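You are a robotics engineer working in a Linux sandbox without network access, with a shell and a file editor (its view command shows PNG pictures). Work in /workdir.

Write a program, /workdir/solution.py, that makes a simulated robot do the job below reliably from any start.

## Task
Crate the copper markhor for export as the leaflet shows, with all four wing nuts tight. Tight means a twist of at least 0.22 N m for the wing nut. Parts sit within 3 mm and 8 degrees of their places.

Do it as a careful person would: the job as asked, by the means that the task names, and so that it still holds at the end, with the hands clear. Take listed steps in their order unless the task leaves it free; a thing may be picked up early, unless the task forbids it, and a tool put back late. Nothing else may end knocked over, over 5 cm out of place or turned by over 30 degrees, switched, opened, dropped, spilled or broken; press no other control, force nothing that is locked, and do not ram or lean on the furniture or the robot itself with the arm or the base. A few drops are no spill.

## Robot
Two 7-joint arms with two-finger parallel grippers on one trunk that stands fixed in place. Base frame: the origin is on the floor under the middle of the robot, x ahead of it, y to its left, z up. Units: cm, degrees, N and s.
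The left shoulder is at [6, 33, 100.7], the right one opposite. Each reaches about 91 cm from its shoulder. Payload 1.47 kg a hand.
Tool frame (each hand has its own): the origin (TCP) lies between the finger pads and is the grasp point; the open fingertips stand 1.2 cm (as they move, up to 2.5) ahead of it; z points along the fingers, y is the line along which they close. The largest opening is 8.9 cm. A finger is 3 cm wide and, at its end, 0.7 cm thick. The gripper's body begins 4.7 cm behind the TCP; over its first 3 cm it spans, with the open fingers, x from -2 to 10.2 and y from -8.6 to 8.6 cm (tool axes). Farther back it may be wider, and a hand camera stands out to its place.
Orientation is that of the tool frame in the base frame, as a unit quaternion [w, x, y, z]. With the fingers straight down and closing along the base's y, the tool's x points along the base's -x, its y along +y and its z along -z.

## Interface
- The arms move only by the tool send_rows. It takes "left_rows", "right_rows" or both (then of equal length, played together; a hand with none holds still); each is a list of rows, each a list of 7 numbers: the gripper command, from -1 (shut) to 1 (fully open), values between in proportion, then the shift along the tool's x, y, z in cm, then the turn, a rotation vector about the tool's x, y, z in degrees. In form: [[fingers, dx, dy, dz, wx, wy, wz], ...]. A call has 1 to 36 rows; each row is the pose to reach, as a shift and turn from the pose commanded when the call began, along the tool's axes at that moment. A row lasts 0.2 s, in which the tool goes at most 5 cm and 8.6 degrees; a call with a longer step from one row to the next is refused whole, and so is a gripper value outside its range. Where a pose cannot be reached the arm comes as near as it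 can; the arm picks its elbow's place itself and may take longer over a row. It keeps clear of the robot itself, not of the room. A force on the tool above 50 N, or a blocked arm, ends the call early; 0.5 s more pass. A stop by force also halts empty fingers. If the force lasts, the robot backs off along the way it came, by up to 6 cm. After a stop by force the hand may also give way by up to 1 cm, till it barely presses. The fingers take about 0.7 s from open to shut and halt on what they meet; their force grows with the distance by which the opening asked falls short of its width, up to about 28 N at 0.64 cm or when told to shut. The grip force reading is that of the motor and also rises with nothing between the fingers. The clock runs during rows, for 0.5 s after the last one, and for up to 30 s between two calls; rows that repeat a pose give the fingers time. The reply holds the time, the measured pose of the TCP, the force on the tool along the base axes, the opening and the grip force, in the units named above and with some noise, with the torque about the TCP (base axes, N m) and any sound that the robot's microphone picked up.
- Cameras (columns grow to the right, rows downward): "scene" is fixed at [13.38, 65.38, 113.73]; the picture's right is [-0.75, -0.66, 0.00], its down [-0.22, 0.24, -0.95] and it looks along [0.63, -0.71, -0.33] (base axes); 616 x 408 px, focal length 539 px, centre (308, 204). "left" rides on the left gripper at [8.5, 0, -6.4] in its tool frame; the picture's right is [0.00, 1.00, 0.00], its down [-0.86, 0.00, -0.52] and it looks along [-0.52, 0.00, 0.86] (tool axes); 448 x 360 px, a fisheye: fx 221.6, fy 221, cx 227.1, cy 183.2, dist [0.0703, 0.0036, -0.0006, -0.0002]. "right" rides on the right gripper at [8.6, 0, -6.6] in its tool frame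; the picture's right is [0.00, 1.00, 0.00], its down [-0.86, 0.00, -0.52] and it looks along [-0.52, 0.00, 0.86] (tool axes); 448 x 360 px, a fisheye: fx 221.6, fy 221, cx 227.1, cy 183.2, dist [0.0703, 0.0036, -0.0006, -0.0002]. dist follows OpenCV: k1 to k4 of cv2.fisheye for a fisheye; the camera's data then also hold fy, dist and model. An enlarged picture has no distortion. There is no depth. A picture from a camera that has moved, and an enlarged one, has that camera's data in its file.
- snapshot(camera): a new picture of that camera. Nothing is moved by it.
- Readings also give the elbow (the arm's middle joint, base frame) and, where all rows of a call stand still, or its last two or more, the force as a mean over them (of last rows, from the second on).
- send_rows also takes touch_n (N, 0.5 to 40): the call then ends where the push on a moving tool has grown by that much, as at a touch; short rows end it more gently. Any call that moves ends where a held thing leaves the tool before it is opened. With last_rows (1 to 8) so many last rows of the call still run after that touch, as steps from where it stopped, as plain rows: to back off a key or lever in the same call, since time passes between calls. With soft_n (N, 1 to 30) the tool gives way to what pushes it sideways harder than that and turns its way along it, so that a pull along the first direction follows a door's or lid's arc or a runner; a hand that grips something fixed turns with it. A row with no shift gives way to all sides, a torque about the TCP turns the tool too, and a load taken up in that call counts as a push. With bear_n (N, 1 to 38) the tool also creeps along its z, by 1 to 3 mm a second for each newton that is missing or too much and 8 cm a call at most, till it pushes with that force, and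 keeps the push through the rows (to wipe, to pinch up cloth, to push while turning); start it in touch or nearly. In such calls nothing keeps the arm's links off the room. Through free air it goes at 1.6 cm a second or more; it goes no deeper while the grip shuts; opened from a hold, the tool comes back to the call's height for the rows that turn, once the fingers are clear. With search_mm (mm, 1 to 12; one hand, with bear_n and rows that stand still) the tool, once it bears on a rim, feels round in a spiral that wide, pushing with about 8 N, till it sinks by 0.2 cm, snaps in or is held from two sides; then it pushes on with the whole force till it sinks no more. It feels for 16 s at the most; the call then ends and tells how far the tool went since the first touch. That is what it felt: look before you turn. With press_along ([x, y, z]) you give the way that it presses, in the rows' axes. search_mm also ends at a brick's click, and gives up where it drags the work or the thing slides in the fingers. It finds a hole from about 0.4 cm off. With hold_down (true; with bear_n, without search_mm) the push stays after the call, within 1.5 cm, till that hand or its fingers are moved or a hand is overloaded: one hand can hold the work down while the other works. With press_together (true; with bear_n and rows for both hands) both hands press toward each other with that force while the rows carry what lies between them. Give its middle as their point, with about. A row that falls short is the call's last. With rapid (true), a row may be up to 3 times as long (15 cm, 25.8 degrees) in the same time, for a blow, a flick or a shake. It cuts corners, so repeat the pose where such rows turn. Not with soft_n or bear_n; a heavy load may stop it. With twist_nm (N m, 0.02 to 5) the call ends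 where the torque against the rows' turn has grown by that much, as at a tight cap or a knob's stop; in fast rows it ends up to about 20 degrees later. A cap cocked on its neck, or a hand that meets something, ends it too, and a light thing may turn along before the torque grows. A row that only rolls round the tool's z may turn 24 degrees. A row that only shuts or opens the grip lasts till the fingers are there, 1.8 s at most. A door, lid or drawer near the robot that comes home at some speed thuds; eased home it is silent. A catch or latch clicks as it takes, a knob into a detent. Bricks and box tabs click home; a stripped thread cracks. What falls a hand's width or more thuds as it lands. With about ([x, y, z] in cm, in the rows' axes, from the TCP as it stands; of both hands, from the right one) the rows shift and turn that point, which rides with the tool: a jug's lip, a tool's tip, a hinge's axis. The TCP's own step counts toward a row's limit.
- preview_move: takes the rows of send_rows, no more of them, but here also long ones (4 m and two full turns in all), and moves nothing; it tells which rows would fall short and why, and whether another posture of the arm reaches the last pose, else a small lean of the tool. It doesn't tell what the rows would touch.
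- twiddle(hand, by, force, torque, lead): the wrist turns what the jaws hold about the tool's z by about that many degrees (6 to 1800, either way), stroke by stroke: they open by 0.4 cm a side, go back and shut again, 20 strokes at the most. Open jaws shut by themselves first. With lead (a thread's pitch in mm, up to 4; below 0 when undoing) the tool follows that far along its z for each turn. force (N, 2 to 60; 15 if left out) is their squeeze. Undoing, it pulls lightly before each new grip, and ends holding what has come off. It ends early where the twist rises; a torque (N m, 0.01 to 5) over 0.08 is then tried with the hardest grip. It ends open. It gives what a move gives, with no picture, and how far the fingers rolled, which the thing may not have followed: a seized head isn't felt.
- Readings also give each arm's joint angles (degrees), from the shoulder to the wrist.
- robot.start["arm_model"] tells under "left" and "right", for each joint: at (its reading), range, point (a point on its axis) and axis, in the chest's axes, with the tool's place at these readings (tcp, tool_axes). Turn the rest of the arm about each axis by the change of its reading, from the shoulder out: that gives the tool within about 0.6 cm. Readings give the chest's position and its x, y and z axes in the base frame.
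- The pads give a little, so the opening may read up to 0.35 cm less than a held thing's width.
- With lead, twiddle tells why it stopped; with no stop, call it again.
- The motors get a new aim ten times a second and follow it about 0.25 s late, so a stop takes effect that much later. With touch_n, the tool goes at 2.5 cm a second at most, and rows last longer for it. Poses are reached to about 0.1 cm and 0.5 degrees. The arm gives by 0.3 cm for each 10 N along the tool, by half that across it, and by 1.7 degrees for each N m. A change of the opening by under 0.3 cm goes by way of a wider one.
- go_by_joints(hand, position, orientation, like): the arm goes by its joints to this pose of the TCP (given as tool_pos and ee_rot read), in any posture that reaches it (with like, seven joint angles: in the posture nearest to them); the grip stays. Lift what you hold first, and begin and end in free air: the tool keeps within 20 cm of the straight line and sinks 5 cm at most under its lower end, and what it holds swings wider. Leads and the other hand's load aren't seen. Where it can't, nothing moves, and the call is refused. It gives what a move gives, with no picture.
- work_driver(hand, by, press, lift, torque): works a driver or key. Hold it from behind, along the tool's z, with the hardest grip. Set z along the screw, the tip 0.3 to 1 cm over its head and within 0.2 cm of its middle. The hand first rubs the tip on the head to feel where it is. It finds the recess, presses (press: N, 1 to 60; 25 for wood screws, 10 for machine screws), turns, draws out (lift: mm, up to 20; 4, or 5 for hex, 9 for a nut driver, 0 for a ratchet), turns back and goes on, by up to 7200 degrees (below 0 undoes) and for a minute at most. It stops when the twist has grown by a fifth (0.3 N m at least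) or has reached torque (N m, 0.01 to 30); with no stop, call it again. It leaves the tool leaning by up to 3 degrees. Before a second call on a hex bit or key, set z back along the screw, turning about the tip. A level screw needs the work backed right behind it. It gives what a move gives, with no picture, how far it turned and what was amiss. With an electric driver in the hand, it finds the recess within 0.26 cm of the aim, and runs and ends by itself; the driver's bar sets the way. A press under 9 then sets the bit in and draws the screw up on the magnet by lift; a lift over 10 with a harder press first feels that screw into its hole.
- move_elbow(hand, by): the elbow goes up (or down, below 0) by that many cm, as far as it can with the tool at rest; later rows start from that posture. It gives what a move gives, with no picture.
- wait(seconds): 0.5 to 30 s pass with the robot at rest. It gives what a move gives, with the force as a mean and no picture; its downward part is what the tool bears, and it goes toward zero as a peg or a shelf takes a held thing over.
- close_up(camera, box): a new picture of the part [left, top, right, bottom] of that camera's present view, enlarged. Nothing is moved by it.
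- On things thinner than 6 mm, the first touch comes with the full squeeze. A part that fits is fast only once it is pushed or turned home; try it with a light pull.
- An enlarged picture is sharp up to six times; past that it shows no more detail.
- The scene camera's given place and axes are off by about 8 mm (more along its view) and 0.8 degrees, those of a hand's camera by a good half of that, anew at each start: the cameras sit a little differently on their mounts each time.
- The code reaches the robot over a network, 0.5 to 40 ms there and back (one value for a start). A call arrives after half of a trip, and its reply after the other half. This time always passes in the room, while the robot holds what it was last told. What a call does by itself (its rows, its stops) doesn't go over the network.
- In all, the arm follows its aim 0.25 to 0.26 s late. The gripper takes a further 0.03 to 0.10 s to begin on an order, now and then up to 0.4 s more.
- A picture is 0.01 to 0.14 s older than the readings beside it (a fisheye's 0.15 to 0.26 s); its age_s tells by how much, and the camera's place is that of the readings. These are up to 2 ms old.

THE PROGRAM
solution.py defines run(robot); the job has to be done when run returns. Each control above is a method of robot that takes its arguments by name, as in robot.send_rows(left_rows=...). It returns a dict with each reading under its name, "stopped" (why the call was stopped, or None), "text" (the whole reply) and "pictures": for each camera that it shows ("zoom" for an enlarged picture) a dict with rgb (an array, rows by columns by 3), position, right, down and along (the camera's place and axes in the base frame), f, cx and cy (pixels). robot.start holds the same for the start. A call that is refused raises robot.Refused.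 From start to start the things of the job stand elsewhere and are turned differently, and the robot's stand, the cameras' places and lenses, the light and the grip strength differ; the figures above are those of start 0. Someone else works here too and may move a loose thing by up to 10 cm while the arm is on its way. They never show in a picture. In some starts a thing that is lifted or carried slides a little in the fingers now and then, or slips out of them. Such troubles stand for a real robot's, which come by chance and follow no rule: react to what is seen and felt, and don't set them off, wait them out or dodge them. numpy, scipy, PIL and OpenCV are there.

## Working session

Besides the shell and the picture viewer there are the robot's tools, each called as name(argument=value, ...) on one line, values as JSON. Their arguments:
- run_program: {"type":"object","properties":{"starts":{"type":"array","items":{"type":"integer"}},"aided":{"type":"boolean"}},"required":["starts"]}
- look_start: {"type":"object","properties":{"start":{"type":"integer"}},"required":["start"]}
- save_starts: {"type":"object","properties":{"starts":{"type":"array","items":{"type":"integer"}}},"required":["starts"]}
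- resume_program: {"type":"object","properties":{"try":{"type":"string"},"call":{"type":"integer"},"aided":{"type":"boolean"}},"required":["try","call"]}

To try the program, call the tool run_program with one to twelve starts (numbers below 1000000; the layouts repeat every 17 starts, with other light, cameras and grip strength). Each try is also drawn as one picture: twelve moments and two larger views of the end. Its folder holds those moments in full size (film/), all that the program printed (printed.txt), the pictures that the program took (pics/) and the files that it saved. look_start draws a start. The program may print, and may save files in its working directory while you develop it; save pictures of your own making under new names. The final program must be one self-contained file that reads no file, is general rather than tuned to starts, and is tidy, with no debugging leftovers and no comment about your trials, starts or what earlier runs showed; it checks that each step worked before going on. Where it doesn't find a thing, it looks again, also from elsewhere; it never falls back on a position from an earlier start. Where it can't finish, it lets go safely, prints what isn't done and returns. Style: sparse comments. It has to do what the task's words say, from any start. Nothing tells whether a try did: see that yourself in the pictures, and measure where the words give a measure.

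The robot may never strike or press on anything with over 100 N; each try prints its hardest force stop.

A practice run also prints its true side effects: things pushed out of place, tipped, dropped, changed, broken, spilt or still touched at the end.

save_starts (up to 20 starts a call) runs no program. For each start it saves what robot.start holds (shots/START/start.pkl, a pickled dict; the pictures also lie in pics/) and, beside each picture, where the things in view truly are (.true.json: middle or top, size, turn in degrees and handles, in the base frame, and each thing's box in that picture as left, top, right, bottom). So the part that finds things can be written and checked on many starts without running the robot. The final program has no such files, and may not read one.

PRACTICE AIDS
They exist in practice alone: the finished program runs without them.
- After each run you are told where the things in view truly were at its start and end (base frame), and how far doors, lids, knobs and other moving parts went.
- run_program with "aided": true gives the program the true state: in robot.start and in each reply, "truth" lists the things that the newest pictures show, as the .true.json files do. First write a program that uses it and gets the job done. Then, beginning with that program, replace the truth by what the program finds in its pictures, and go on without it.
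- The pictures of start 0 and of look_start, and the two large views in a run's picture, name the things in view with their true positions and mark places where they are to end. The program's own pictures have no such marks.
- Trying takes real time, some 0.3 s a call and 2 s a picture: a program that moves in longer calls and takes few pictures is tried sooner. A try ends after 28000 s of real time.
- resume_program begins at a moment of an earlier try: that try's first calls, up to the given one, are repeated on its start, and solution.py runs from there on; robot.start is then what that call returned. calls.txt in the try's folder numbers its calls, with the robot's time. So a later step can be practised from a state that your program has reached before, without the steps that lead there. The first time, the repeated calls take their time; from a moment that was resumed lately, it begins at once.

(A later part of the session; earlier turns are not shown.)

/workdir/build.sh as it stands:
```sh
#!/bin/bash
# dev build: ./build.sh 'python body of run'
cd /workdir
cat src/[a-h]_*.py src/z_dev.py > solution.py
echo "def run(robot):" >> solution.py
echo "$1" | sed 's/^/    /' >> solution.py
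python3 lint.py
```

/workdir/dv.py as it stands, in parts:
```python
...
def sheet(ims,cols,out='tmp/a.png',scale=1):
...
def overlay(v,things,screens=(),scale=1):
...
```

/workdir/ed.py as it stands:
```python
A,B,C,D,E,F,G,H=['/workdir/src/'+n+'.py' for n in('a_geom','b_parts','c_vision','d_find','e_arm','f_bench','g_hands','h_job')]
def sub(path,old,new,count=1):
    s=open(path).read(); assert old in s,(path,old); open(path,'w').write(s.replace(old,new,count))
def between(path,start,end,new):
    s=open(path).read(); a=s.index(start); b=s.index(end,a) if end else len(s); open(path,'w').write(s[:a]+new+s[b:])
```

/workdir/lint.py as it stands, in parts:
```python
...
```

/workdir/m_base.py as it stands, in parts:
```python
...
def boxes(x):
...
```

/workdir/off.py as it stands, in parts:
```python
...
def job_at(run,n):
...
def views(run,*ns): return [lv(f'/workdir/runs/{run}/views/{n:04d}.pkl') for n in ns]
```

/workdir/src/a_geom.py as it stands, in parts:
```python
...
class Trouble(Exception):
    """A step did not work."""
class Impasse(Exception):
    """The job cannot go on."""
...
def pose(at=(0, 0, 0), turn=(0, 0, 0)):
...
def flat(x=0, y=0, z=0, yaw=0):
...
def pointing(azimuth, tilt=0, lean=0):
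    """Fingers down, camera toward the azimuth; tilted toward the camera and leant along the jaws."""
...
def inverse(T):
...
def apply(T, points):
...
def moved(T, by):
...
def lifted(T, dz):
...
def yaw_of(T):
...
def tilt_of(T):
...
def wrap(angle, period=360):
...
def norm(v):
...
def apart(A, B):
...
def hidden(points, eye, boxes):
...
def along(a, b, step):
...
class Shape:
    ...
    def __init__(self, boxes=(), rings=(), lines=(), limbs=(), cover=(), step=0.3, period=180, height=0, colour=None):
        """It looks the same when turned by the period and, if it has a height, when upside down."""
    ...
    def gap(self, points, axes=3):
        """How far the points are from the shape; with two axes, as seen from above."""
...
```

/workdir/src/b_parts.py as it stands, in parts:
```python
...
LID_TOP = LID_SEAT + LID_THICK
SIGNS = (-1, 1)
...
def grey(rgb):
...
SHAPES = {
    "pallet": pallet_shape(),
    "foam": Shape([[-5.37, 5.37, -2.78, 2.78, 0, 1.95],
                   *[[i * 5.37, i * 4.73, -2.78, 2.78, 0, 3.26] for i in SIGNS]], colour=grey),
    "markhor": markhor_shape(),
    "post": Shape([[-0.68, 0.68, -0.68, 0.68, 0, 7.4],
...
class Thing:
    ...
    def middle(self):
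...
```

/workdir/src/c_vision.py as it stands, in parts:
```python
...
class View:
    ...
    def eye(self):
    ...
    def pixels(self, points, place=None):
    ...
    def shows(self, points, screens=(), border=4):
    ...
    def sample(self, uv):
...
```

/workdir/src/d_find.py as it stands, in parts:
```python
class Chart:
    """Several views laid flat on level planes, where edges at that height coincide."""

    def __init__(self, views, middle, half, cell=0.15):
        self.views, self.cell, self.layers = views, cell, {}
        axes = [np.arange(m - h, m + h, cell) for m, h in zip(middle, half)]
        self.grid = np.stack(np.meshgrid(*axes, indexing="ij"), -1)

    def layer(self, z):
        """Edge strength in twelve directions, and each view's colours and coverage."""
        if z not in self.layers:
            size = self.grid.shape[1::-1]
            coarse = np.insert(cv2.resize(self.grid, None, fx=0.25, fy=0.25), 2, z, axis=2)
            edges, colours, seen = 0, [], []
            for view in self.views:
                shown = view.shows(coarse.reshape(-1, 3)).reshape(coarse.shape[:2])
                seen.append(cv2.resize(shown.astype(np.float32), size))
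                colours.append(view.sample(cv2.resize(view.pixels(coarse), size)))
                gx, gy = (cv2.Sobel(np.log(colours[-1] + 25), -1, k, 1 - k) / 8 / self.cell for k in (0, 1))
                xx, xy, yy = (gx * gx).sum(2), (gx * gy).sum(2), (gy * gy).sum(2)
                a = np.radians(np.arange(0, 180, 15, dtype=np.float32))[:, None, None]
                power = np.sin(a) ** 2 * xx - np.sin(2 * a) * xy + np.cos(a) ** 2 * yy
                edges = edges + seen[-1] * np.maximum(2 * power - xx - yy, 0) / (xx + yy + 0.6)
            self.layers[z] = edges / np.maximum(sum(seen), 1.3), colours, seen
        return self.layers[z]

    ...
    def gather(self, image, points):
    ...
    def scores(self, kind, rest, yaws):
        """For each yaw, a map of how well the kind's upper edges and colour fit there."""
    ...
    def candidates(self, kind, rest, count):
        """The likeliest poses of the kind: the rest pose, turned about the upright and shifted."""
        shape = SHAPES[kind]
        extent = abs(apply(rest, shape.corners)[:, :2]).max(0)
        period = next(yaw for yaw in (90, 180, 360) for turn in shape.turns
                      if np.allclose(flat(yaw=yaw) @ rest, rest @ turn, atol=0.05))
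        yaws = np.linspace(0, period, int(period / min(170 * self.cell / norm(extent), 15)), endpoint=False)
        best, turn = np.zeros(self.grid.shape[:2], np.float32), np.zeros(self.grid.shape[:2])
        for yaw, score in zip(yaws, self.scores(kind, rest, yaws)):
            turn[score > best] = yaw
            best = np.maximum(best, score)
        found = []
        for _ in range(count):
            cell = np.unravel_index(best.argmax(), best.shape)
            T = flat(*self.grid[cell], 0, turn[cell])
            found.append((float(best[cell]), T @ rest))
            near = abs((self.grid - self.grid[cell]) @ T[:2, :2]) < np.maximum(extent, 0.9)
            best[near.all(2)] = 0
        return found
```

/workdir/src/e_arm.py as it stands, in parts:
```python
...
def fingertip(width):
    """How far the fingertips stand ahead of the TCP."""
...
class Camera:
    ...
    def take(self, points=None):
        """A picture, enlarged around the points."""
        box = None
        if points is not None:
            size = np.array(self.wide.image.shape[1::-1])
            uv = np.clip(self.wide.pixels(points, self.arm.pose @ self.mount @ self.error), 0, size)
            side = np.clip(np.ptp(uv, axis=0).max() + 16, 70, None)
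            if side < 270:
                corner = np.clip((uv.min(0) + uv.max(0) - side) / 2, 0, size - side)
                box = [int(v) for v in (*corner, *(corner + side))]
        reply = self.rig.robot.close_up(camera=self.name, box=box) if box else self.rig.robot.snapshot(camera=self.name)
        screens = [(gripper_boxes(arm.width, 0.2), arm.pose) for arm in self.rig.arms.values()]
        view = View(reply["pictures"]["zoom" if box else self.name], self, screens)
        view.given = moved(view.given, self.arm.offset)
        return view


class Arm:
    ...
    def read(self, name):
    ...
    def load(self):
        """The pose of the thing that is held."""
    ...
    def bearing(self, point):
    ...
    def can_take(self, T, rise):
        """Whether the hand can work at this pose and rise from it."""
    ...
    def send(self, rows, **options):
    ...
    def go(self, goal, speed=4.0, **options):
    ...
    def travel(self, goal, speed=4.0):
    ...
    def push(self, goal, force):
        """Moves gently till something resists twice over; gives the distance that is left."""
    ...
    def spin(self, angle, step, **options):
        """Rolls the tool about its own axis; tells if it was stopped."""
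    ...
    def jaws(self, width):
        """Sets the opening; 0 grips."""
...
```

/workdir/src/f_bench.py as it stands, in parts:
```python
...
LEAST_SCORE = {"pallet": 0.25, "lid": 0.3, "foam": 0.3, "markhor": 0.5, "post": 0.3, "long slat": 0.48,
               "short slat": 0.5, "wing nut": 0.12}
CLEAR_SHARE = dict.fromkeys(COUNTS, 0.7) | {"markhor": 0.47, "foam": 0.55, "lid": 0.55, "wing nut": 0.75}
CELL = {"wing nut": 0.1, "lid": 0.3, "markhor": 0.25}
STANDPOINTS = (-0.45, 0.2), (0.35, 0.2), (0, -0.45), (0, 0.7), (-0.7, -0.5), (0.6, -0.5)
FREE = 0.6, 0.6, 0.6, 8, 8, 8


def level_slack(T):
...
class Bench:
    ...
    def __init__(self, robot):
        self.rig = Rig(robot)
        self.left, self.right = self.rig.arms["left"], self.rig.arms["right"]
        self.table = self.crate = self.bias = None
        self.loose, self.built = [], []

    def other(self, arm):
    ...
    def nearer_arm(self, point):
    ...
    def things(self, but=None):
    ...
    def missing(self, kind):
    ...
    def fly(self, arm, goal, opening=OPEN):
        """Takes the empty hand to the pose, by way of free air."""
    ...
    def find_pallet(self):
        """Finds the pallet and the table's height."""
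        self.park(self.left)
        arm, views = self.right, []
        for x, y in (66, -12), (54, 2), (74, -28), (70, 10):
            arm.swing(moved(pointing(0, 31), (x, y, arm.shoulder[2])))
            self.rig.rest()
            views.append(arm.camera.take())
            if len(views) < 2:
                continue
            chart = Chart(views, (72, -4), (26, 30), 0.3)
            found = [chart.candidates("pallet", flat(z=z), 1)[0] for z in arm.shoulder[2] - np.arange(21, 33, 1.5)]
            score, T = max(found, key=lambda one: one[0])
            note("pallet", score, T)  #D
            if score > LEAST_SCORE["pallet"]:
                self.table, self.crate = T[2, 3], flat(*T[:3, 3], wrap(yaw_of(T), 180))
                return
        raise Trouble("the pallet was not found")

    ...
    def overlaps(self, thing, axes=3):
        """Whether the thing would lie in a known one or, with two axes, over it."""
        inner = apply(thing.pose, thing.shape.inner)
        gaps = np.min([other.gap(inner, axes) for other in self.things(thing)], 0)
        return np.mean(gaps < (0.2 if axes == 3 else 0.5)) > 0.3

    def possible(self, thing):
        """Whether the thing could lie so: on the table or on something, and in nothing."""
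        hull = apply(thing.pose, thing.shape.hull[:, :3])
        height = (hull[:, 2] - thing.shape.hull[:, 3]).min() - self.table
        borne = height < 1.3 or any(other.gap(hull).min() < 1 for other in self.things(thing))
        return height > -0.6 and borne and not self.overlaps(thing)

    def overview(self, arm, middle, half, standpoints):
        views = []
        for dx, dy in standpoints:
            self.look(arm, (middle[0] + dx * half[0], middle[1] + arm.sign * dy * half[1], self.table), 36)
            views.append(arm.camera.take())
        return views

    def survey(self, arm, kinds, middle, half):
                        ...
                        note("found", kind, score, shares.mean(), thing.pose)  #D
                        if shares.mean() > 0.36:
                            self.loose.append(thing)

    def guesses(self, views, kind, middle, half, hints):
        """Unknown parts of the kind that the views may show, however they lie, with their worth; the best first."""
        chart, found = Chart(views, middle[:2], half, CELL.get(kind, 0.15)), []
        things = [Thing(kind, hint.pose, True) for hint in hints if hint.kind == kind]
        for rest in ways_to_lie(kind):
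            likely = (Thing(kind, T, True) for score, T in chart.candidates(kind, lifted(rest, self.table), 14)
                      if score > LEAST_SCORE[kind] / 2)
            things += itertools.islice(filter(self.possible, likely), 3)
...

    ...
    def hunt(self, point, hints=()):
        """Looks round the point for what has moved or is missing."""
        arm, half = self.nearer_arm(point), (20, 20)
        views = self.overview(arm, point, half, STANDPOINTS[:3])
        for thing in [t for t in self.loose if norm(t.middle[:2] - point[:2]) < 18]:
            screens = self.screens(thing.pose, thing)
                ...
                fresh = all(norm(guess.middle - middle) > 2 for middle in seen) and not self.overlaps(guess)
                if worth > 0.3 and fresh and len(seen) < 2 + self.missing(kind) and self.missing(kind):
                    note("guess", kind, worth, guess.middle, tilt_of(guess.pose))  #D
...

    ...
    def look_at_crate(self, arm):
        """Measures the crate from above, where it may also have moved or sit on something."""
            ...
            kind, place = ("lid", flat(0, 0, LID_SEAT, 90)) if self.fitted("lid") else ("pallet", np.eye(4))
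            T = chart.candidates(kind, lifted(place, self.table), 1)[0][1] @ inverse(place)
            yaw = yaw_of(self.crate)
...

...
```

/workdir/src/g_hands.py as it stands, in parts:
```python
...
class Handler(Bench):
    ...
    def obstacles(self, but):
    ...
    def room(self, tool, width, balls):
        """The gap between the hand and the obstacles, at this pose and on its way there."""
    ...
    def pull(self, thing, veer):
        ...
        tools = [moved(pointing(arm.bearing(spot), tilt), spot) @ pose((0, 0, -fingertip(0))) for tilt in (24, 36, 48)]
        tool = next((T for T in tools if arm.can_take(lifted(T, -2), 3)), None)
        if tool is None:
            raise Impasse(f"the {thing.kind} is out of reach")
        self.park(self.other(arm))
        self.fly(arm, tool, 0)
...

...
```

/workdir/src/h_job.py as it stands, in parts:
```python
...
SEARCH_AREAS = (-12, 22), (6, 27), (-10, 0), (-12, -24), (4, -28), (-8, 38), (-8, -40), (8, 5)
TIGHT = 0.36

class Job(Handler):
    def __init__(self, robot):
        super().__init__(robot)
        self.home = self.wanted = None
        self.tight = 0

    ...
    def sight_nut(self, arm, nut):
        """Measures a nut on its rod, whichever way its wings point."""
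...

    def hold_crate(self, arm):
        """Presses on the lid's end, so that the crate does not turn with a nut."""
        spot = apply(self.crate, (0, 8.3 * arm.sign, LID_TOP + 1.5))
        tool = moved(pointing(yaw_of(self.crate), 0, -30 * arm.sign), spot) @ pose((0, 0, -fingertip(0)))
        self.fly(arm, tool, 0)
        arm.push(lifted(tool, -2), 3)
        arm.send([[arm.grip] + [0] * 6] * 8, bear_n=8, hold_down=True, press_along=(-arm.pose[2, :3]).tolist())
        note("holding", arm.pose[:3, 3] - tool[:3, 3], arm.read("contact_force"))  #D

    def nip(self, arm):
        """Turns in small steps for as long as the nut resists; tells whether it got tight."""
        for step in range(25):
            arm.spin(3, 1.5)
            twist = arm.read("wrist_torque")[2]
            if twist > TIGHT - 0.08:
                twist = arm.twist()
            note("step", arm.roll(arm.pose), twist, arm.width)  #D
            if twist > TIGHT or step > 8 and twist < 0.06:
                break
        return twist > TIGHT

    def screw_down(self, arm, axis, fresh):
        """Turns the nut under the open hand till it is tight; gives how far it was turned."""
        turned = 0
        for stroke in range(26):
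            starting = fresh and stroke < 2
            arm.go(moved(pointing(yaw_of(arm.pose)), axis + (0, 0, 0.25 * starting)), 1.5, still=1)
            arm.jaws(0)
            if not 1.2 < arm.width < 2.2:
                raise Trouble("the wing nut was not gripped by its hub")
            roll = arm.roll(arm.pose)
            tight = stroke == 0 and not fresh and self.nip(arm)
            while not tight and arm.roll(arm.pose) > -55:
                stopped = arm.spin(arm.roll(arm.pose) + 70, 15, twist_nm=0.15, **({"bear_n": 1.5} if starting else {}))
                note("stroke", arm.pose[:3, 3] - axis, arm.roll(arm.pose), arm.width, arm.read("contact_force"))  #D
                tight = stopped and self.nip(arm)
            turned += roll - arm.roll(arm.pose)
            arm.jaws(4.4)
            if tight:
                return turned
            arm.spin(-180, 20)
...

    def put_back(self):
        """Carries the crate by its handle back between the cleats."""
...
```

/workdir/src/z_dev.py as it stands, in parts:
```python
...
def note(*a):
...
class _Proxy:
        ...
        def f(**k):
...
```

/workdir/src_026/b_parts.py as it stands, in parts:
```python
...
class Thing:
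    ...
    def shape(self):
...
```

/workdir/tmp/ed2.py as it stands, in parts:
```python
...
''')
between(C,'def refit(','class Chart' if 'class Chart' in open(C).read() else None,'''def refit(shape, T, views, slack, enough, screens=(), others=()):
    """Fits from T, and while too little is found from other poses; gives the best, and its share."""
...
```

```bash
cd /workdir && cat > tmp/t1.py <<'E'
exec(open('/workdir/off.py').read())
import os
def vs(run,upto):
    ns=sorted(int(f[:4]) for f in os.listdir(f'runs/{run}/views') if int(f[:4])<=upto)[-3:]; return views(run,*ns)
def stat(V,T):
    S=SHAPES['wing nut']; out=[]
    for v in V:
        P=apply(T,S.inner); P=P[v.shows(P)]
        if len(P): c=v.sample(v.pixels(P)[None])[0]; out.append('%s g%.2f'%(np.round(np.median(c,0)).astype(int),grey(c).mean()))
    return ' '.join(out)
ims=[]
for run,st,n,pt in (('029_start4',701,720,(56.67,-14.3)),('029_start4',701,755,(54.5,-32.8)),('029_start4',701,772,(63.5,-27)),('028_start1',None,1186,(63.5,4.3))):
    st=st or max(int(f[6:-4]) for f in os.listdir(f'runs/{run}') if f.startswith('state_') and int(f[6:-4])<n)
    job=job_at(run,st); V=vs(run,n); job.loose=[t for t in job.loose if t.kind!='wing nut']
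    G=job.guesses(V,'wing nut',np.array([*pt,74]),(20,20),[])
    print(run,n)
    for w,t in G[:7]: print('  %.2f'%w,t.middle,'%.0f'%tilt_of(t.pose),stat(V,t.pose))
    ims.append(overlay(V[0],[(t.shape,t.pose) for w,t in G[:5]],scale=1.4))
sheet(ims,2)
E
python3 tmp/t1.py
```

```text
029_start4 720
  0.48 [ 54.45 -32.42  75.  ] 18 [73 82 85] g1.00 [77 87 91] g1.00 [70 81 87] g0.99
  0.40 [50.58  4.07 85.78] 11 [107  93  73] g0.57 [112 103  86] g0.77 [92 83 65] g0.52
  0.40 [ 50.82 -14.94  85.93] 20 [133 117  82] g0.17 [111  98  70] g0.80 [84 83 74] g1.00
  0.39 [63.38  4.43 85.57] 4 [119 107  80] g0.34 [116 109  88] g0.62 [114  97  71] g0.39
  0.35 [ 50.38 -15.13  86.2 ] 95 [130 112  73] g0.02 [59 58 43] g0.62 [112 106  87] g0.63
  0.30 [ 49.49 -15.63  85.47] 90 [117  97  60] g0.00 [21 21 19] g1.00 [92 92 83] g1.00
  0.26 [41.35 -1.51 74.74] 21 [124 123 114] g1.00 [36 37 36] g1.00
029_start4 755
  0.46 [ 35.09 -22.57  74.38] 23 [46 46 44] g1.00 [56 58 54] g1.00
  0.35 [ 48.37 -16.25  85.39] 81 [105  88  54] g0.18 [133 131 118] g1.00 [122 122 113] g1.00
  0.23 [ 38.58 -20.2   74.49] 86 [127 126 116] g1.00 [46 46 43] g1.00
029_start4 772
  0.63 [ 59.73 -30.64  74.39] 92 [71 85 92] g0.92 [62 73 79] g0.96 [73 81 84] g1.00
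  0.49 [ 45.68 -14.24  74.55] 90 [53 54 51] g1.00 [123 120  90] g0.45
  0.42 [ 59.27 -30.44  73.96] 8 [ 95 103 102] g1.00 [62 70 74] g1.00 [101 106 100] g1.00
  0.41 [ 44.54 -14.94  74.18] 81 [64 65 62] g1.00 [123 124  84] g0.80
  0.40 [ 45.22 -13.8   74.65] 6 [68 70 68] g1.00 [137 127  94] g0.54
  0.37 [ 50.16 -17.5   85.36] 89 [113 112  85] g0.48 [48 47 44] g0.86
  0.36 [ 50.1  -13.61  85.73] 21 [160 147 113] g0.72 [96 86 65] g0.90
028_start1 1186
  0.49 [65.96  4.82 74.41] 102 [113  97  63] g0.47 [41 43 38] g0.78 [53 49 42] g0.68
  0.37 [47.9  10.13 74.11] 88 [120 120 109] g1.00 [39 43 40] g1.00 [143 137  97] g0.61
  0.27 [49.22 -5.97 85.32] 88 [144 127  89] g0.34 [49 50 45] g0.70
```

View /workdir/tmp/a.png

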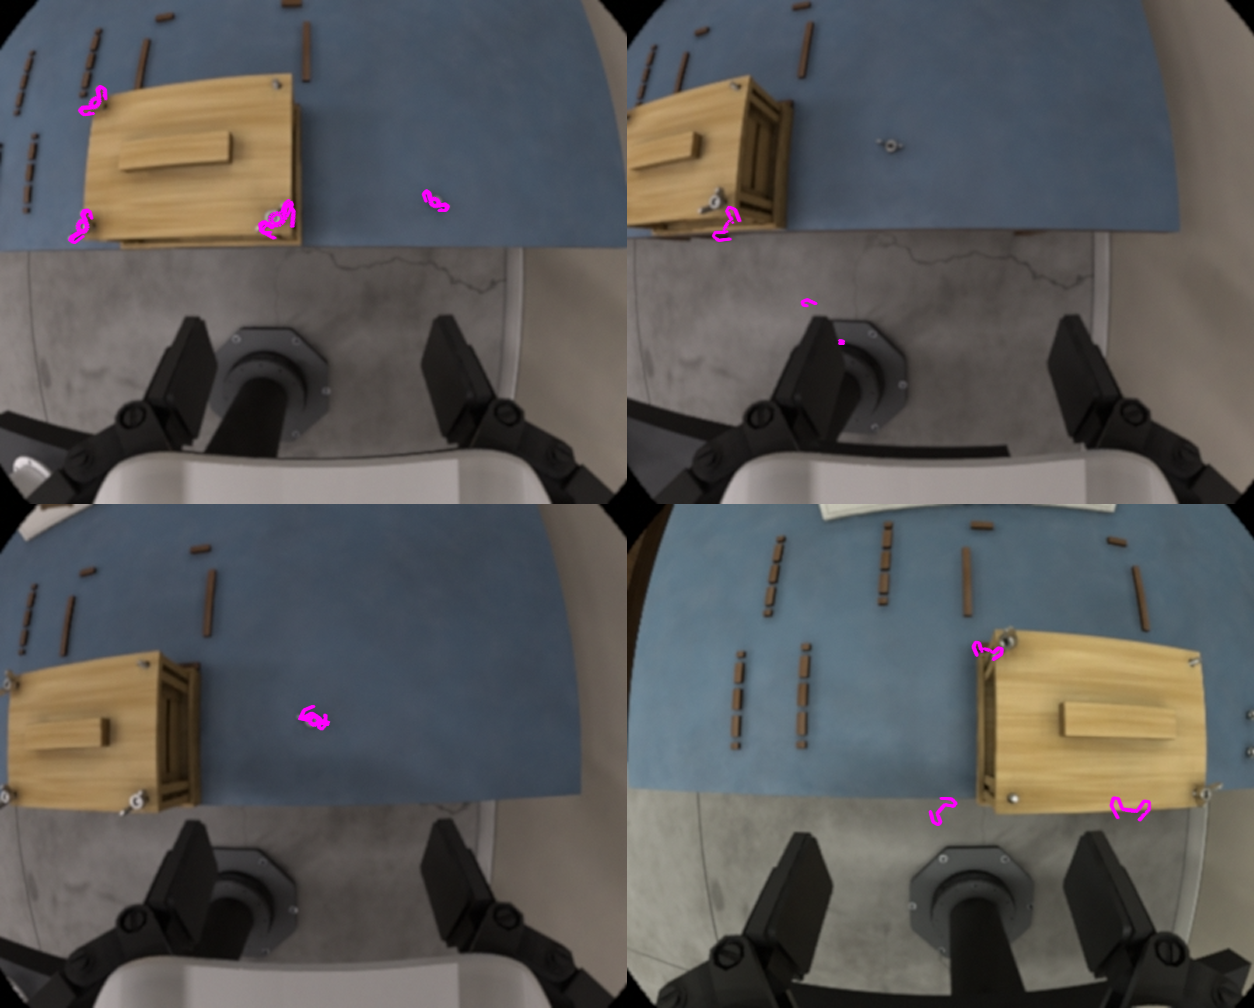

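```bash
cd /workdir && cat > tmp/e1.py <<'E'
exec(open('/workdir/ed.py').read())
sub(D,'''    def __init__(self, views, middle, half, cell=0.15):
        self.views, self.cell, self.layers = views, cell, {}
''','''    def __init__(self, views, middle, half, cell=0.15, screens=()):
        self.views, self.cell, self.layers = views, cell, {}
        self.screens = [(boxes + [[-0.3, 0.3], [-0.3, 0.3], [0, 0]], T) for boxes, T in screens]
''') if False else None
for p in (C,D):
    s=open(p).read()
    if 'class Chart' in s: P=p
sub(P,'''    def __init__(self, views, middle, half, cell=0.15):
        self.views, self.cell, self.layers = views, cell, {}
''','''    def __init__(self, views, middle, half, cell=0.15, screens=()):
        self.views, self.cell, self.layers = views, cell, {}
        self.screens = [(boxes + [[-0.3, 0.3], [-0.3, 0.3], [0, 0]], T) for boxes, T in screens]
''')
sub(P,'view.shows(coarse.reshape(-1, 3))','view.shows(coarse.reshape(-1, 3), self.screens)')
sub(P,'''        found = []
        for _ in range(count):
            cell = np.unravel_index(best.argmax(), best.shape)
            T = flat(*self.grid[cell], 0, turn[cell])
            found.append((float(best[cell]), T @ rest))
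''','''        for _ in range(count):
            cell = np.unravel_index(best.argmax(), best.shape)
            T = flat(*self.grid[cell], 0, turn[cell])
            yield float(best[cell]), T @ rest
''')
sub(P,'''            best[near.all(2)] = 0
        return found
''','''            best[near.all(2)] = 0
''')
sub(P,'The likeliest poses of the kind: the rest pose, turned about the upright and shifted.','The likeliest poses of the kind, with their scores: the rest pose, turned about the upright and shifted.')
sub(F,'''found = [chart.candidates("pallet", flat(z=z), 1)[0] for z in arm.shoulder[2] - np.arange(21, 33, 1.5)]''','''found = [next(chart.candidates("pallet", flat(z=z), 1)) for z in arm.shoulder[2] - np.arange(21, 33, 1.5)]''')
sub(F,'''T = chart.candidates(kind, lifted(place, self.table), 1)[0][1] @ inverse(place)''','''T = next(chart.candidates(kind, lifted(place, self.table), 1))[1] @ inverse(place)''')
sub(F,'"short slat": 0.5, "wing nut": 0.12}','"short slat": 0.5, "wing nut": 0.27}')
sub(F,'if shares.mean() > 0.36:','if shares.mean() > (0.3 if kind == "wing nut" else 0.36):')
sub(F,'self.table = self.crate = self.bias = None','self.table = self.crate = self.home = self.bias = None')
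sub(H,'self.home = self.wanted = None\n        self.tight = 0','self.wanted, self.tight = None, 0')
sub(F,'''        return np.mean(gaps < (0.2 if axes == 3 else 0.5)) > 0.3
''','''        twin = any(t.kind == thing.kind == "wing nut" and norm(t.middle - thing.middle) < 2 for t in self.things(thing))
        return twin or np.mean(gaps < (0.2 if axes == 3 else 0.5)) > 0.3
''')
sub(F,'''        borne = height < 1.3 or any(other.gap(hull).min() < 1 for other in self.things(thing))
        return height > -0.6 and borne and not self.overlaps(thing)
''','''        if height < -0.6 or not TABLE_DEPTH[0] < apply(inverse(self.home), thing.middle)[0] < TABLE_DEPTH[1]:
            return False
        borne = height < 1.3 or any(other.gap(hull).min() < 1 for other in self.things(thing))
        return borne and not self.overlaps(thing)
''')
sub(F,'FREE = 0.6, 0.6, 0.6, 8, 8, 8\n','FREE = 0.6, 0.6, 0.6, 8, 8, 8\nTABLE_DEPTH = -27.5, 21\n')
sub(F,'''        chart, found = Chart(views, middle[:2], half, CELL.get(kind, 0.15)), []
''','''        screens = [(thing.shape.boxes, thing.pose) for thing in self.things() if thing not in self.loose]
        chart, found = Chart(views, middle[:2], half, CELL.get(kind, 0.15), screens), []
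''')
sub(F,'''chart.candidates(kind, lifted(rest, self.table), 14)
                      if score > LEAST_SCORE[kind] / 2)''','''chart.candidates(kind, lifted(rest, self.table), 50)
                      if score > LEAST_SCORE[kind] / 3)''')
E
python3 tmp/e1.py && time python3 tmp/t1.py
```

```text
029_start4 720
  0.48 [ 54.45 -32.42  75.  ] 18 [73 82 85] g1.00 [77 87 91] g1.00 [70 81 87] g0.99
  0.39 [ 50.65 -17.11  83.87] 97 [73 72 63] g0.47 [43 39 36] g0.92
  0.38 [ 49.25 -17.84  75.9 ] 78 [71 82 86] g1.00 [60 64 58] g0.98 [118 110  89] g0.53
  0.36 [ 49.23 -17.54  84.92] 97 [87 91 81] g0.55 [26 26 23] g0.98
  0.30 [ 54.16 -30.84  74.36] 97 [ 82  98 108] g0.84 [75 88 96] g0.94 [72 86 95] g0.88
  0.28 [ 49.54 -16.67  84.41] 6 [84 76 65] g0.43 [25 24 21] g0.69
029_start4 755
  0.50 [ 71.52 -17.39  74.29] 95 [56 58 56] g0.97 [57 61 55] g0.98 [70 74 78] g0.90
  0.49 [ 58.43 -29.92  75.09] 98 [67 77 81] g0.98 [ 82  96 102] g0.96 [ 79  94 102] g0.90
  0.38 [ 48.55 -15.49  84.28] 78 [105  87  53] g0.21 [141 134 109] g0.56 [128 121 112] g0.83
  0.35 [ 48.37 -16.25  85.39] 81 [105  88  54] g0.18 [133 131 118] g1.00 [122 122 113] g1.00
  0.17 [ 50.29 -17.82  84.94] 6 [46 35 17] g0.00 [135 131  97] g0.40 [104 104  88] g0.64
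029_start4 772
  0.63 [ 59.73 -30.64  74.39] 92 [71 85 92] g0.92 [62 73 79] g0.96 [73 81 84] g1.00
  0.42 [ 59.27 -30.44  73.96] 8 [ 95 103 102] g1.00 [62 70 74] g1.00 [101 106 100] g1.00
  0.33 [ 48.3  -15.84  84.39] 97 [119 119 109] g1.00 [25 22 18] g0.99
  0.28 [ 48.61 -17.57  85.3 ] 81 [112 111 103] g1.00 [42 43 40] g1.00
  0.20 [ 49.16 -14.98  84.22] 19 [119 113  99] g0.61 [78 77 69] g1.00
028_start1 1186
  0.47 [66.48  3.71 75.7 ] 98 [133 121  87] g0.42 [43 47 48] g0.99 [61 50 38] g0.82
  0.41 [65.75 -9.98 74.78] 6 [225 198 128] g0.00 [44 47 43] g0.97 [58 65 56] g0.79
  0.41 [ 66.35 -13.32  75.8 ] 70 [215 185 117] g0.00 [38 42 36] g0.90 [42 39 34] g0.96
  0.38 [66.22  5.12 74.59] 87 [93 94 69] g0.48 [40 45 39] g0.86 [51 48 43] g0.84
  0.38 [65.71 -6.42 74.75] 4 [225 196 127] g0.00 [45 53 43] g0.91 [60 66 63] g0.71
  0.30 [ 65.61 -12.69  74.23] 3 [224 196 128] g0.00 [34 36 37] g0.82 [51 61 60] g0.57
  0.29 [62.65  4.68 85.69] 19 [132 113  81] g0.15 [172 150  96] g0.57 [ 96 101  82] g0.63
real	2m28.431s
user	2m32.430s
sys	0m1.512s
```

```bash
cd /workdir && cat > tmp/t2.py <<'E'
exec(open('/workdir/off.py').read())
import os,cProfile,pstats
def vs(run,upto):
    ns=sorted(int(f[:4]) for f in os.listdir(f'runs/{run}/views') if int(f[:4])<=upto)[-3:]; return views(run,*ns)
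job=job_at('029_start4',701); V=vs('029_start4',755); job.loose=[]
cProfile.run("G=job.guesses(V,'wing nut',np.array([54.5,-32.8,74]),(20,20),[])",'tmp/prof')
pstats.Stats('tmp/prof').sort_stats('cumtime').print_stats(16)
E
python3 tmp/t2.py | tail -24 | cut -c1-130
```

```text
         422825 function calls (422815 primitive calls) in 39.495 seconds

   Ordered by: cumulative time
   List reduced from 234 to 16 due to restriction <16>

   ncalls  tottime  percall  cumtime  percall filename:lineno(function)
        1    0.000    0.000   39.495   39.495 {built-in method builtins.exec}
        1    0.004    0.004   39.495   39.495 <string>:1(<module>)
        1    0.002    0.002   39.491   39.491 <string>:976(guesses)
      133    0.002    0.000   36.537    0.275 <string>:982(<genexpr>)
      133    0.879    0.007   36.534    0.275 <string>:533(candidates)
      120    0.092    0.001   34.973    0.291 <string>:508(scores)
  300/290    0.361    0.001   28.822    0.099 {built-in method builtins.sum}
     1764    0.173    0.000   28.014    0.016 <string>:529(<genexpr>)
     1764    0.141    0.000   18.533    0.011 <string>:502(gather)
     1764   18.196    0.010   18.196    0.010 {filter2D}
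     1652    1.768    0.001   15.398    0.009 <string>:480(layer)
      219    0.524    0.002   13.149    0.060 <string>:338(shows)
     3301    5.253    0.002   11.774    0.004 <string>:106(hidden)
    23264    8.216    0.000    8.216    0.000 {method 'reduce' of 'numpy.ufunc' objects}
        4    0.003    0.001    4.929    1.232 <string>:498(colour)
     5500    0.033    0.000    3.257    0.001 {method 'max' of 'numpy.ndarray' objects}
```

```bash
cd /workdir && cat > tmp/e2.py <<'E'
exec(open('/workdir/ed.py').read())
between(A,'def hidden(points, eye, boxes):','def along(','''def hidden(points, eye, boxes):
    """Whether the boxes stand between each point and the eye."""
    way = eye - points
    way = np.where(abs(way) < 1e-9, 1e-9, way)
    enter, leave = 0, 1
    for k in range(3):
        a, b = ((boxes[:, k, end] - points[:, k, None]) / way[:, k, None] for end in (0, 1))
        enter, leave = np.maximum(enter, np.minimum(a, b)), np.minimum(leave, np.maximum(a, b))
    return (leave > enter).any(1)


''')
for p in (C,D):
    if 'class Chart' in open(p).read(): P=p
between(P,'    def gather(self, image, points):','    def scores(','''    def gather(self, image, points):
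        """For each cell, the sum of the image over these points around it."""
        total, (rows, columns) = np.zeros_like(image), image.shape
        for i, j in np.round(points / self.cell).astype(int):
            if abs(i) < rows and abs(j) < columns:
                total[max(-i, 0):rows - max(i, 0), max(-j, 0):columns - max(j, 0)] += \\
                    image[max(i, 0):rows + min(i, 0), max(j, 0):columns + min(j, 0)]
        return total

''')
E
python3 tmp/e2.py; python3 tmp/t2.py | tail -24 | cut -c1-130 | head -18; python3 - <<'E'
import pickle
for n in (4,14,69,79):
    d=pickle.load(open('/workdir/runs/029_start4/views/%04d.pkl'%n,'rb')); print(d['P']['rgb'].shape,d['P']['f'])
E
```

```text
         614719 function calls (614709 primitive calls) in 16.580 seconds

   Ordered by: cumulative time
   List reduced from 233 to 16 due to restriction <16>

   ncalls  tottime  percall  cumtime  percall filename:lineno(function)
        1    0.000    0.000   16.580   16.580 {built-in method builtins.exec}
        1    0.011    0.011   16.580   16.580 <string>:1(<module>)
        1    0.002    0.002   16.570   16.570 <string>:979(guesses)
      133    0.002    0.000   13.994    0.105 <string>:985(<genexpr>)
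      133    0.721    0.005   13.991    0.105 <string>:536(candidates)
      120    0.069    0.001   12.691    0.106 <string>:511(scores)
  300/290    0.239    0.001    9.246    0.032 {built-in method builtins.sum}
     1764    0.112    0.000    8.583    0.005 <string>:532(<genexpr>)
     1652    1.619    0.001    7.661    0.005 <string>:480(layer)
      219    0.467    0.002    5.570    0.025 <string>:338(shows)
     3301    1.410    0.000    4.307    0.001 <string>:106(hidden)
     1764    3.949    0.002    4.216    0.002 <string>:502(gather)
(360, 448, 3) 221.6
(448, 448, 3) 421.3
(448, 448, 3) 595.1
(448, 448, 3) 866.9
```

```bash
cd /workdir && cat > tmp/e3.py <<'E'
exec(open('/workdir/ed.py').read())
for p in (C,D):
    if 'class Chart' in open(p).read(): P=p
between(P,'    def gather(self, image, points):','    def scores(','''    def gather(self, image, points):
        """For each cell, the sum of the image over these points around it."""
        steps = np.round(points / self.cell).astype(int)
        border = abs(steps).max()
        wide, (rows, columns) = np.pad(image, border), image.shape
        return sum(wide[i:i + rows, j:j + columns] for i, j in steps + border)

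''')
sub(E,'if side < 270:','if side < 320:')
sub(F,'''    def overview(self, arm, middle, half, standpoints):
        views = []
''','''    def overview(self, arm, middle, half, standpoints, zoom=False):
        area, views = [(middle[0] + i * half[0], middle[1] + j * half[1], self.table) for i in SIGNS for j in SIGNS], []
''')
sub(F,'''self.table), 36)
            views.append(arm.camera.take())''','''self.table), 36)
            views.append(arm.camera.take(area if zoom else None))''')
sub(F,'''        arm, half = self.nearer_arm(point), (20, 20)
        views = self.overview(arm, point, half, STANDPOINTS[:3])
        for thing in [t for t in self.loose if norm(t.middle[:2] - point[:2]) < 18]:''','''        arm, half = self.nearer_arm(point), (18, 18)
        views = self.overview(arm, point, half, STANDPOINTS[:3], zoom=True)
        for thing in [t for t in self.loose if norm(t.middle[:2] - point[:2]) < 16]:''')
sub(F,'len(seen) < 2 + self.missing(kind)','len(seen) < 3 + self.missing(kind)')

between(H,'    def hold_crate(self, arm):','    def put_back(self):','''    def hold_crate(self, arm):
        """Presses on the lid's end, so that the crate does not turn with a nut."""
        spot = apply(self.crate, (0, 8.3 * arm.sign, LID_TOP + 1.5))
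        tool = moved(pointing(yaw_of(self.crate), 0, -30 * arm.sign), spot) @ pose((0, 0, -fingertip(0)))
        if apart(arm.pose, tool) > 4:
            self.fly(arm, tool, 0)
            arm.push(lifted(tool, -2), 3)
            arm.send([[arm.grip] + [0] * 6] * 6, bear_n=8, hold_down=True, press_along=(-arm.pose[2, :3]).tolist())
            note("holding", arm.pose[:3, 3] - tool[:3, 3], arm.read("contact_force"))  #D

    def nip(self, arm):
        """Turns the nut in steps while the wrist can; gives the twist, or None if the nut runs freely."""
        self.hold_crate(self.other(arm))
        twist, idle = 0, 0
        while twist < TIGHT and arm.roll(arm.pose) > -75:
            arm.spin(np.interp(twist, (0.09, 0.13, 0.22, TIGHT - 0.04), (4, 10, 9, 3)), 4)
            twist = arm.read("wrist_torque")[2]
            if twist > TIGHT - 0.02:
                twist = arm.twist()
            note("step", arm.roll(arm.pose), twist, arm.width)  #D
            idle = idle + 1 if twist < 0.09 else 0
            if idle > 8:
                return None
        return twist

    def screw_down(self, arm, axis, fresh):
        """Turns the nut under the open hand till it is tight; gives how far it was turned."""
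        turned, twist = 0, None if fresh else 0
        for stroke in range(28):
            starting = fresh and stroke < 2
            goal = moved(pointing(yaw_of(arm.pose)), axis + (0, 0, 0.25 * starting))
            if apart(arm.pose, goal) > 0.08:
                arm.go(goal, 1.5, still=1)
            arm.jaws(0)
            if not 1.2 < arm.width < 2.2:
                raise Trouble("the wing nut was not gripped by its hub")
            roll, press = arm.roll(arm.pose), {"bear_n": 1.5} if starting else {}
            while (twist or 0) < TIGHT and arm.roll(arm.pose) > -60:
                if twist is not None or arm.spin(arm.roll(arm.pose) + 70, 15 if starting else 21, twist_nm=0.17, **press):
                    twist = self.nip(arm)
                note("stroke", arm.pose[:3, 3] - axis, arm.roll(arm.pose), arm.width, arm.read("contact_force"))  #D
            turned += roll - arm.roll(arm.pose)
            arm.jaws(4.4)
            if (twist or 0) >= TIGHT:
                return turned
            arm.spin(-180, 23)
        raise Trouble("the wing nut does not get tight")

    def tighten(self, nut):
        """Runs the nut down and tightens it, and counts the nuts in a row that were about tight already."""
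        arm = self.left if nut.place[1, 3] > 0 else self.right
        self.look_at_crate(arm)
        top = apply(self.crate @ nut.place, (0, 0, 7))
        self.fly(arm, moved(pointing(arm.bearing(top) + 45), top), 4.4)
        T = self.sight_nut(arm, nut)
        fresh = T[2, 3] > self.crate[2, 3] + LID_TOP + 0.35
        yaw = yaw_of(arm.pose) + wrap(yaw_of(T) - yaw_of(arm.pose), 180)
        on_lid = moved(pointing(yaw), (*T[:2, 3], self.crate[2, 3] + LID_TOP + fingertip(4.4)))
        arm.travel(lifted(on_lid, 2.5))
        left = arm.push(lifted(on_lid, -0.6), 3) - 0.6
        note("lid felt", left)  #D
        if left > 0.6:
            raise Trouble("the fingers met something at the wing nut")
        turned = self.screw_down(arm, on_lid[:3, 3] + (0, 0, left + 0.6), fresh)
        self.tight = self.tight + 1 if turned < 100 and not fresh else 0
        for hand in arm, self.other(arm):
            hand.travel(lifted(hand.pose, 4), 2)
        self.built.append(self.built.pop(self.built.index(nut)))

''')
sub(H,'TIGHT = 0.36','TIGHT = 0.38')
sub(G,'''        tool = next((T for T in tools if arm.can_take(lifted(T, -2), 3)), None)
        if tool is None:
            raise Impasse(f"the {thing.kind} is out of reach")
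''','''        balls = self.obstacles(thing)
        tool = next((T for T in tools if arm.can_take(lifted(T, -2), 3) and self.room(T, 0, balls) > 0), None)
        if tool is None:
            raise Trouble(f"the {thing.kind} is out of reach")
''')
E
python3 tmp/e3.py && ./build.sh 'job=make_job(robot); dev(job.work); job.stand_clear()'
```

```text
(no output)
```

```bash
cd /workdir && python3 - <<'E'
exec(open('/workdir/ed.py').read())
sub(H,'fresh = T[2, 3] > self.crate[2, 3] + LID_TOP + 0.35','fresh = T[2, 3] > self.crate[2, 3] + LID_TOP + 0.48')
E
./build.sh "_DROP['want']={'post':1,'long slat':1,'short slat':1,'wing nut':1}; _DROP['p']=0.5; job=make_job(robot); dev(job.work); job.stand_clear()"
```

```text
(no output)
```

run_program(starts=[7,8])

```text
start 7: the program ran to its end; ended at 1172 s after 776 calls; force stops 0; side effects: cr post0 on the floor; picture: runs/030_start7/film.png
truly, at the start (base frame, cm): foam bed middle [57.3, 2.9, 75.6], turned -102.0 degrees; copper markhor miniature middle [59.5, -12.2, 76.0], turned -10.0 degrees; grooved post middle [55.6, 20.3, 77.7], turned -108.0 degrees; grooved post middle [71.7, 10.3, 77.7], turned -105.0 degrees; grooved post middle [53.1, 15.0, 77.7], turned -85.0 degrees; grooved post middle [65.8, 11.1, 77.7], turned -85.0 degrees; long slat middle [71.4, 22.5, 75.8], turned -105.0 degrees; long slat middle [77.0, 25.0, 75.8], turned -90.0 degrees; long slat middle [80.1, 20.3, 75.8], turned -83.0 degrees; long slat middle [84.0, 25.0, 75.8], turned -90.0 degrees; short slat middle [56.0, 31.5, 75.8], turned -90.0 degrees; short slat middle [59.5, 31.5, 75.8], turned -90.0 degrees; short slat middle [63.0, 31.5, 75.8], turned -90.0 degrees; short slat middle [66.5, 31.5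, 75.8], turned -90.0 degrees; crate lid middle [77.7, -34.8, 75.2], turned -83.0 degrees; wing nut middle [54.5, -25.5, 74.9], turned -56.0 degrees
truly, at the end (base frame, cm): foam bed middle [57.2, -4.9, 77.8], turned -88.0 degrees; copper markhor miniature middle [57.1, -5.3, 79.6], turned 1.0 degrees; grooved post middle [35.0, -9.9, 3.7], turned -73.0 degrees; grooved post middle [50.7, 4.5, 79.9], turned -89.0 degrees; grooved post middle [63.8, -14.1, 79.9], turned -89.0 degrees; grooved post middle [63.5, 4.6, 79.9], turned -89.0 degrees; long slat middle [71.4, 22.5, 75.8], turned -105.0 degrees; long slat middle [77.0, 25.0, 75.8], turned -90.0 degrees; long slat middle [80.1, 20.3, 75.8], turned -83.0 degrees; long slat middle [84.0, 25.0, 75.8], turned -90.0 degrees; short slat middle [56.0, 31.5, 75.8], turned -90.0 degrees; short slat middle [59.5, 31.5, 75.8], turned -90.0 degrees; short slat middle [63.0, 31.5, 75.8], turned -90.0 degrees; short slat middle [66.5, 31.5, 75.8], turned -90.0 degrees; crate lid middle [77.7, -34.8, 75.2], turned -83.0 degrees; wing nut middle [54.5, -25.5, 74.9], turned -56.0 degrees
Setback: the pallet slipped out of the left hand.
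Setback: the pallet slipped out of the right hand.
Setback: the markhor is not where it was.
Setback: the pallet slipped out of the right hand.
Setback: forced drop of the post.
FAILED a post was not found

start 8: the program ran to its end; ended at 1493 s after 1116 calls; force stops 0; side effects: none; picture: runs/030_start8/film.png
truly, at the start (base frame, cm): foam bed middle [59.2, 3.9, 75.6], turned -91.0 degrees; copper markhor miniature middle [57.3, -9.5, 76.0], turned -5.0 degrees; grooved post middle [56.5, 21.6, 77.7], turned -118.0 degrees; grooved post middle [72.3, 11.8, 77.7], turned -90.0 degrees; grooved post middle [54.8, 15.3, 77.7], turned -101.0 degrees; grooved post middle [65.1, 13.6, 77.7], turned -68.0 degrees; long slat middle [72.4, 23.6, 75.8], turned -103.0 degrees; long slat middle [77.0, 25.0, 75.8], turned -90.0 degrees; long slat middle [80.5, 25.0, 75.8], turned -90.0 degrees; long slat middle [86.3, 29.3, 75.8], turned -88.0 degrees; short slat middle [56.0, 31.5, 75.8], turned -90.0 degrees; short slat middle [59.5, 31.5, 75.8], turned -90.0 degrees; short slat middle [63.0, 31.5, 75.8], turned -90.0 degrees; short slat middle [66.5, 31.5, 75.8], turned -90.0 degrees; crate lid middle [72.6, -35.6, 75.2], turned -93.0 degrees; wing nut middle [57.7, -27.8, 74.9], turned -101.0 degrees
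truly, at the end (base frame, cm): foam bed middle [57.3, -4.7, 77.8], turned -92.0 degrees; copper markhor miniature middle [57.1, -5.2, 79.6], turned -2.0 degrees; grooved post middle [50.5, -13.9, 79.9], turned 177.0 degrees; grooved post middle [51.2, 4.9, 79.9], turned -92.0 degrees; grooved post middle [63.3, -14.3, 79.9], turned -94.0 degrees; grooved post middle [63.9, 4.5, 79.9], turned -91.0 degrees; long slat middle [50.9, -4.5, 78.0], turned -92.0 degrees; long slat middle [63.6, -4.9, 78.0], turned -92.0 degrees; long slat middle [50.8, -4.5, 81.7], turned 88.0 degrees; long slat middle [63.6, -5.0, 81.7], turned -92.0 degrees; short slat middle [56.9, -14.1, 78.0], turned 179.0 degrees; short slat middle [57.6, 4.7, 78.0], turned -2.0 degrees; short slat middle [56.9, -14.1, 81.7], turned 179.0 degrees; short slat middle [57.5, 4.6, 81.7], turned -2.0 degrees; crate lid middle [57.3, -4.6, 84.8], turned -92.0 degrees; wing nut middle [52.8, -17.0, 74.9], turned -24.0 degrees
Setback: forced drop of the post.
Setback: forced drop of the long slat.
Setback: the lid slipped out of the right hand.
Setback: forced drop of the wing nut.
Setback: the wing nut is out of reach.
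Setback: the wing nut is out of reach.
Setback: the wing nut is out of reach.
Setback: the wing nut is out of reach.
Setback: the wing nut is out of reach.
Setback: the wing nut is out of reach.
Setback: the wing nut is out of reach.
Setback: the wing nut is out of reach.
FAILED the wing nut is out of reach
```

```bash
cd /workdir; grep -vE "found|shares|crate (left|right)" runs/030_start7/notes.txt | awk '$1>=120 && $1<=470' | cut -c1-150
```

```text
121 down <-0.02 -0.01 0.09|0.0 0.0 -0.1> [0.40 0.50 0.30]
128 sight markhor 0.53 <-0.08 -0.20 0.10|0.0 -0.8 -0.1>
128   off markhor [0.06 0.19 0.14 0.85]
128 == 2 built; real 129 s, clock 166
148 rods 0.62 0.55
150   ~ row 9 (right hand): the held thing left the tool []
150 TROUBLE the pallet slipped out of the left hand
151 TROUBLE the pallet slipped out of the right hand
180 sight markhor 0.56 <0.58 -1.30 0.06|1.0 -1.0 -1.3>
180   off markhor [0.58 1.30 0.26 1.92]
180   off markhor [0.58 1.30 0.26 1.92]
180 choose markhor right <-2.29 4.37 1.21|179.3 -0.0 15.7> <75.64 -5.68 79.42|0.0 0.0 0.1> 0.69
185 check markhor 0.53 <-0.07 -0.06 0.04|0.0 0.0 -0.4>
185 TROUBLE the markhor is not where it was
200 guess markhor 0.44 [76.08 -6.85 79.40] 1.23
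209 examine markhor 0.63 [76.08 -6.67 79.63] 1.45
209   off markhor [0.61 1.12 0.27 1.97]
209 choose markhor right <-2.29 4.37 1.21|179.3 -0.0 15.7> <75.62 -5.69 79.44|0.0 0.0 0.1> 0.69
214 check markhor 0.58 <-0.04 -0.06 -0.00|-0.0 0.0 -0.1>
217 gripped markhor 6.49 <-0.15 0.06 -0.05|0.0 0.1 0.3> [0.00 -0.20 0.10]
225 sight markhor 0.60 <0.00 0.07 -0.20|0.5 0.7 -0.1>
231 down <0.07 0.00 0.05|0.1 0.0 -0.0> [-0.60 0.50 0.20]
238 sight markhor 0.55 <-0.01 -0.18 0.09|-0.1 -0.9 0.1>
238   off markhor [0.01 0.21 0.17 0.90]
238 == 2 built; real 236 s, clock 291
257 rods 0.61 0.55
259   ~ row 9 (right hand): the held thing left the tool []
259 TROUBLE the pallet slipped out of the right hand
292 sight markhor 0.57 <-1.04 -0.27 0.15|-0.1 -0.9 -0.1>
292   off markhor [1.04 0.27 0.22 0.87]
292   off markhor [1.04 0.27 0.22 0.87]
292 choose markhor right <-2.29 4.37 1.21|179.3 -0.0 15.7> <75.41 -5.51 79.41|0.0 0.0 0.1> 0.13
297 check markhor 0.59 <-0.04 -0.05 0.01|0.0 -0.0 -0.4>
300 gripped markhor 6.48 <-0.02 -0.04 -0.07|0.1 -0.1 0.1> [-0.50 -0.70 -0.70]
309 sight markhor 0.60 <0.05 0.03 -0.13|-0.2 0.4 0.3>
316 down <-0.03 0.03 0.12|-0.1 -0.1 -0.3> [0.30 0.10 0.90]
323 sight markhor 0.53 <-0.10 -0.05 0.14|-0.3 -1.1 -0.0>
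323   off markhor [0.09 0.05 0.25 1.10]
323 == 2 built; real 305 s, clock 384
343 rods 0.61 0.56
362 sight markhor 0.61 <-0.04 0.10 0.16|-0.1 -1.1 0.3>
362   off markhor [0.04 0.10 0.25 1.09]
362   off markhor [0.04 0.10 0.25 1.09]
362 == 2 built; real 339 s, clock 436
362 choose post left <0.00 0.00 7.68|180.0 0.0 0.0> <63.53 4.40 76.04|0.0 0.0 0.8> 0.69
368 check post 0.99 <-0.25 0.04 0.00|0.0 0.0 0.3>
373 gripped post 2.63 <-0.01 0.13 -0.09|0.1 0.0 0.2> [-0.30 -0.20 -0.30]
382 sight post 0.95 <0.05 0.11 0.06|0.3 0.5 0.3>
386 down <-0.03 0.00 0.10|0.0 -0.0 -0.1> [0.80 0.40 -0.60]
393 sight post 0.91 <-0.04 0.05 0.12|0.3 0.1 -0.1>
393   off post [0.02 0.00 0.09 0.45]
393 == 3 built; real 367 s, clock 470
393 choose post left <-0.64 0.00 7.60|178.5 -0.0 23.5> <63.87 -14.13 75.99|0.0 0.0 1.4> 0.69
398 check post 1.00 <-0.13 0.14 0.00|0.0 0.0 0.1>
402 gripped post 2.60 <-0.07 -0.14 0.02|-0.4 -0.2 0.2> [-0.70 0.60 0.40]
411 sight post 0.99 <0.09 0.09 0.33|-0.1 0.9 0.8>
414 down <-0.09 0.10 0.11|0.2 0.1 -0.2> [-0.70 -0.30 0.80]
421 sight post 0.95 <-0.05 0.12 0.08|0.2 -0.3 0.2>
421   off post [0.05 0.05 0.10 0.42]
421 == 4 built; real 393 s, clock 502
421 choose post left <0.00 0.00 7.68|180.0 0.0 0.0> <50.54 4.14 76.09|0.0 0.0 1.4> 0.70
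426 check post 1.00 <-0.22 -0.09 0.01|0.0 0.0 -0.1>
429 gripped post 2.58 <0.00 0.05 -0.02|-0.3 0.2 0.0> [0.30 -0.80 0.30]
437 sight post 0.94 <0.10 0.07 0.12|-0.1 0.1 -0.1>
440 down <0.09 0.04 -0.00|0.0 0.0 0.1> [-0.10 0.70 -0.20]
447 sight post 0.96 <0.05 0.09 0.07|0.2 0.1 0.1>
447   off post [0.05 0.02 0.10 0.22]
447 == 5 built; real 419 s, clock 530
447 choose post left <0.00 0.00 7.68|180.0 0.0 0.0> <50.95 -14.20 76.02|0.0 0.0 -88.8> 0.70
452 check post 1.00 <-0.22 0.10 -0.00|0.0 0.0 1.6>
455 gripped post 2.63 <-0.04 -0.02 0.14|0.1 -0.2 -0.3> [-0.20 0.70 -0.60]
457   ~  ['heard: thud']
458 FORCED DROP post <51.05 -11.77 87.00|-0.2 0.0 -82.3>
458 TROUBLE forced drop of the post
```

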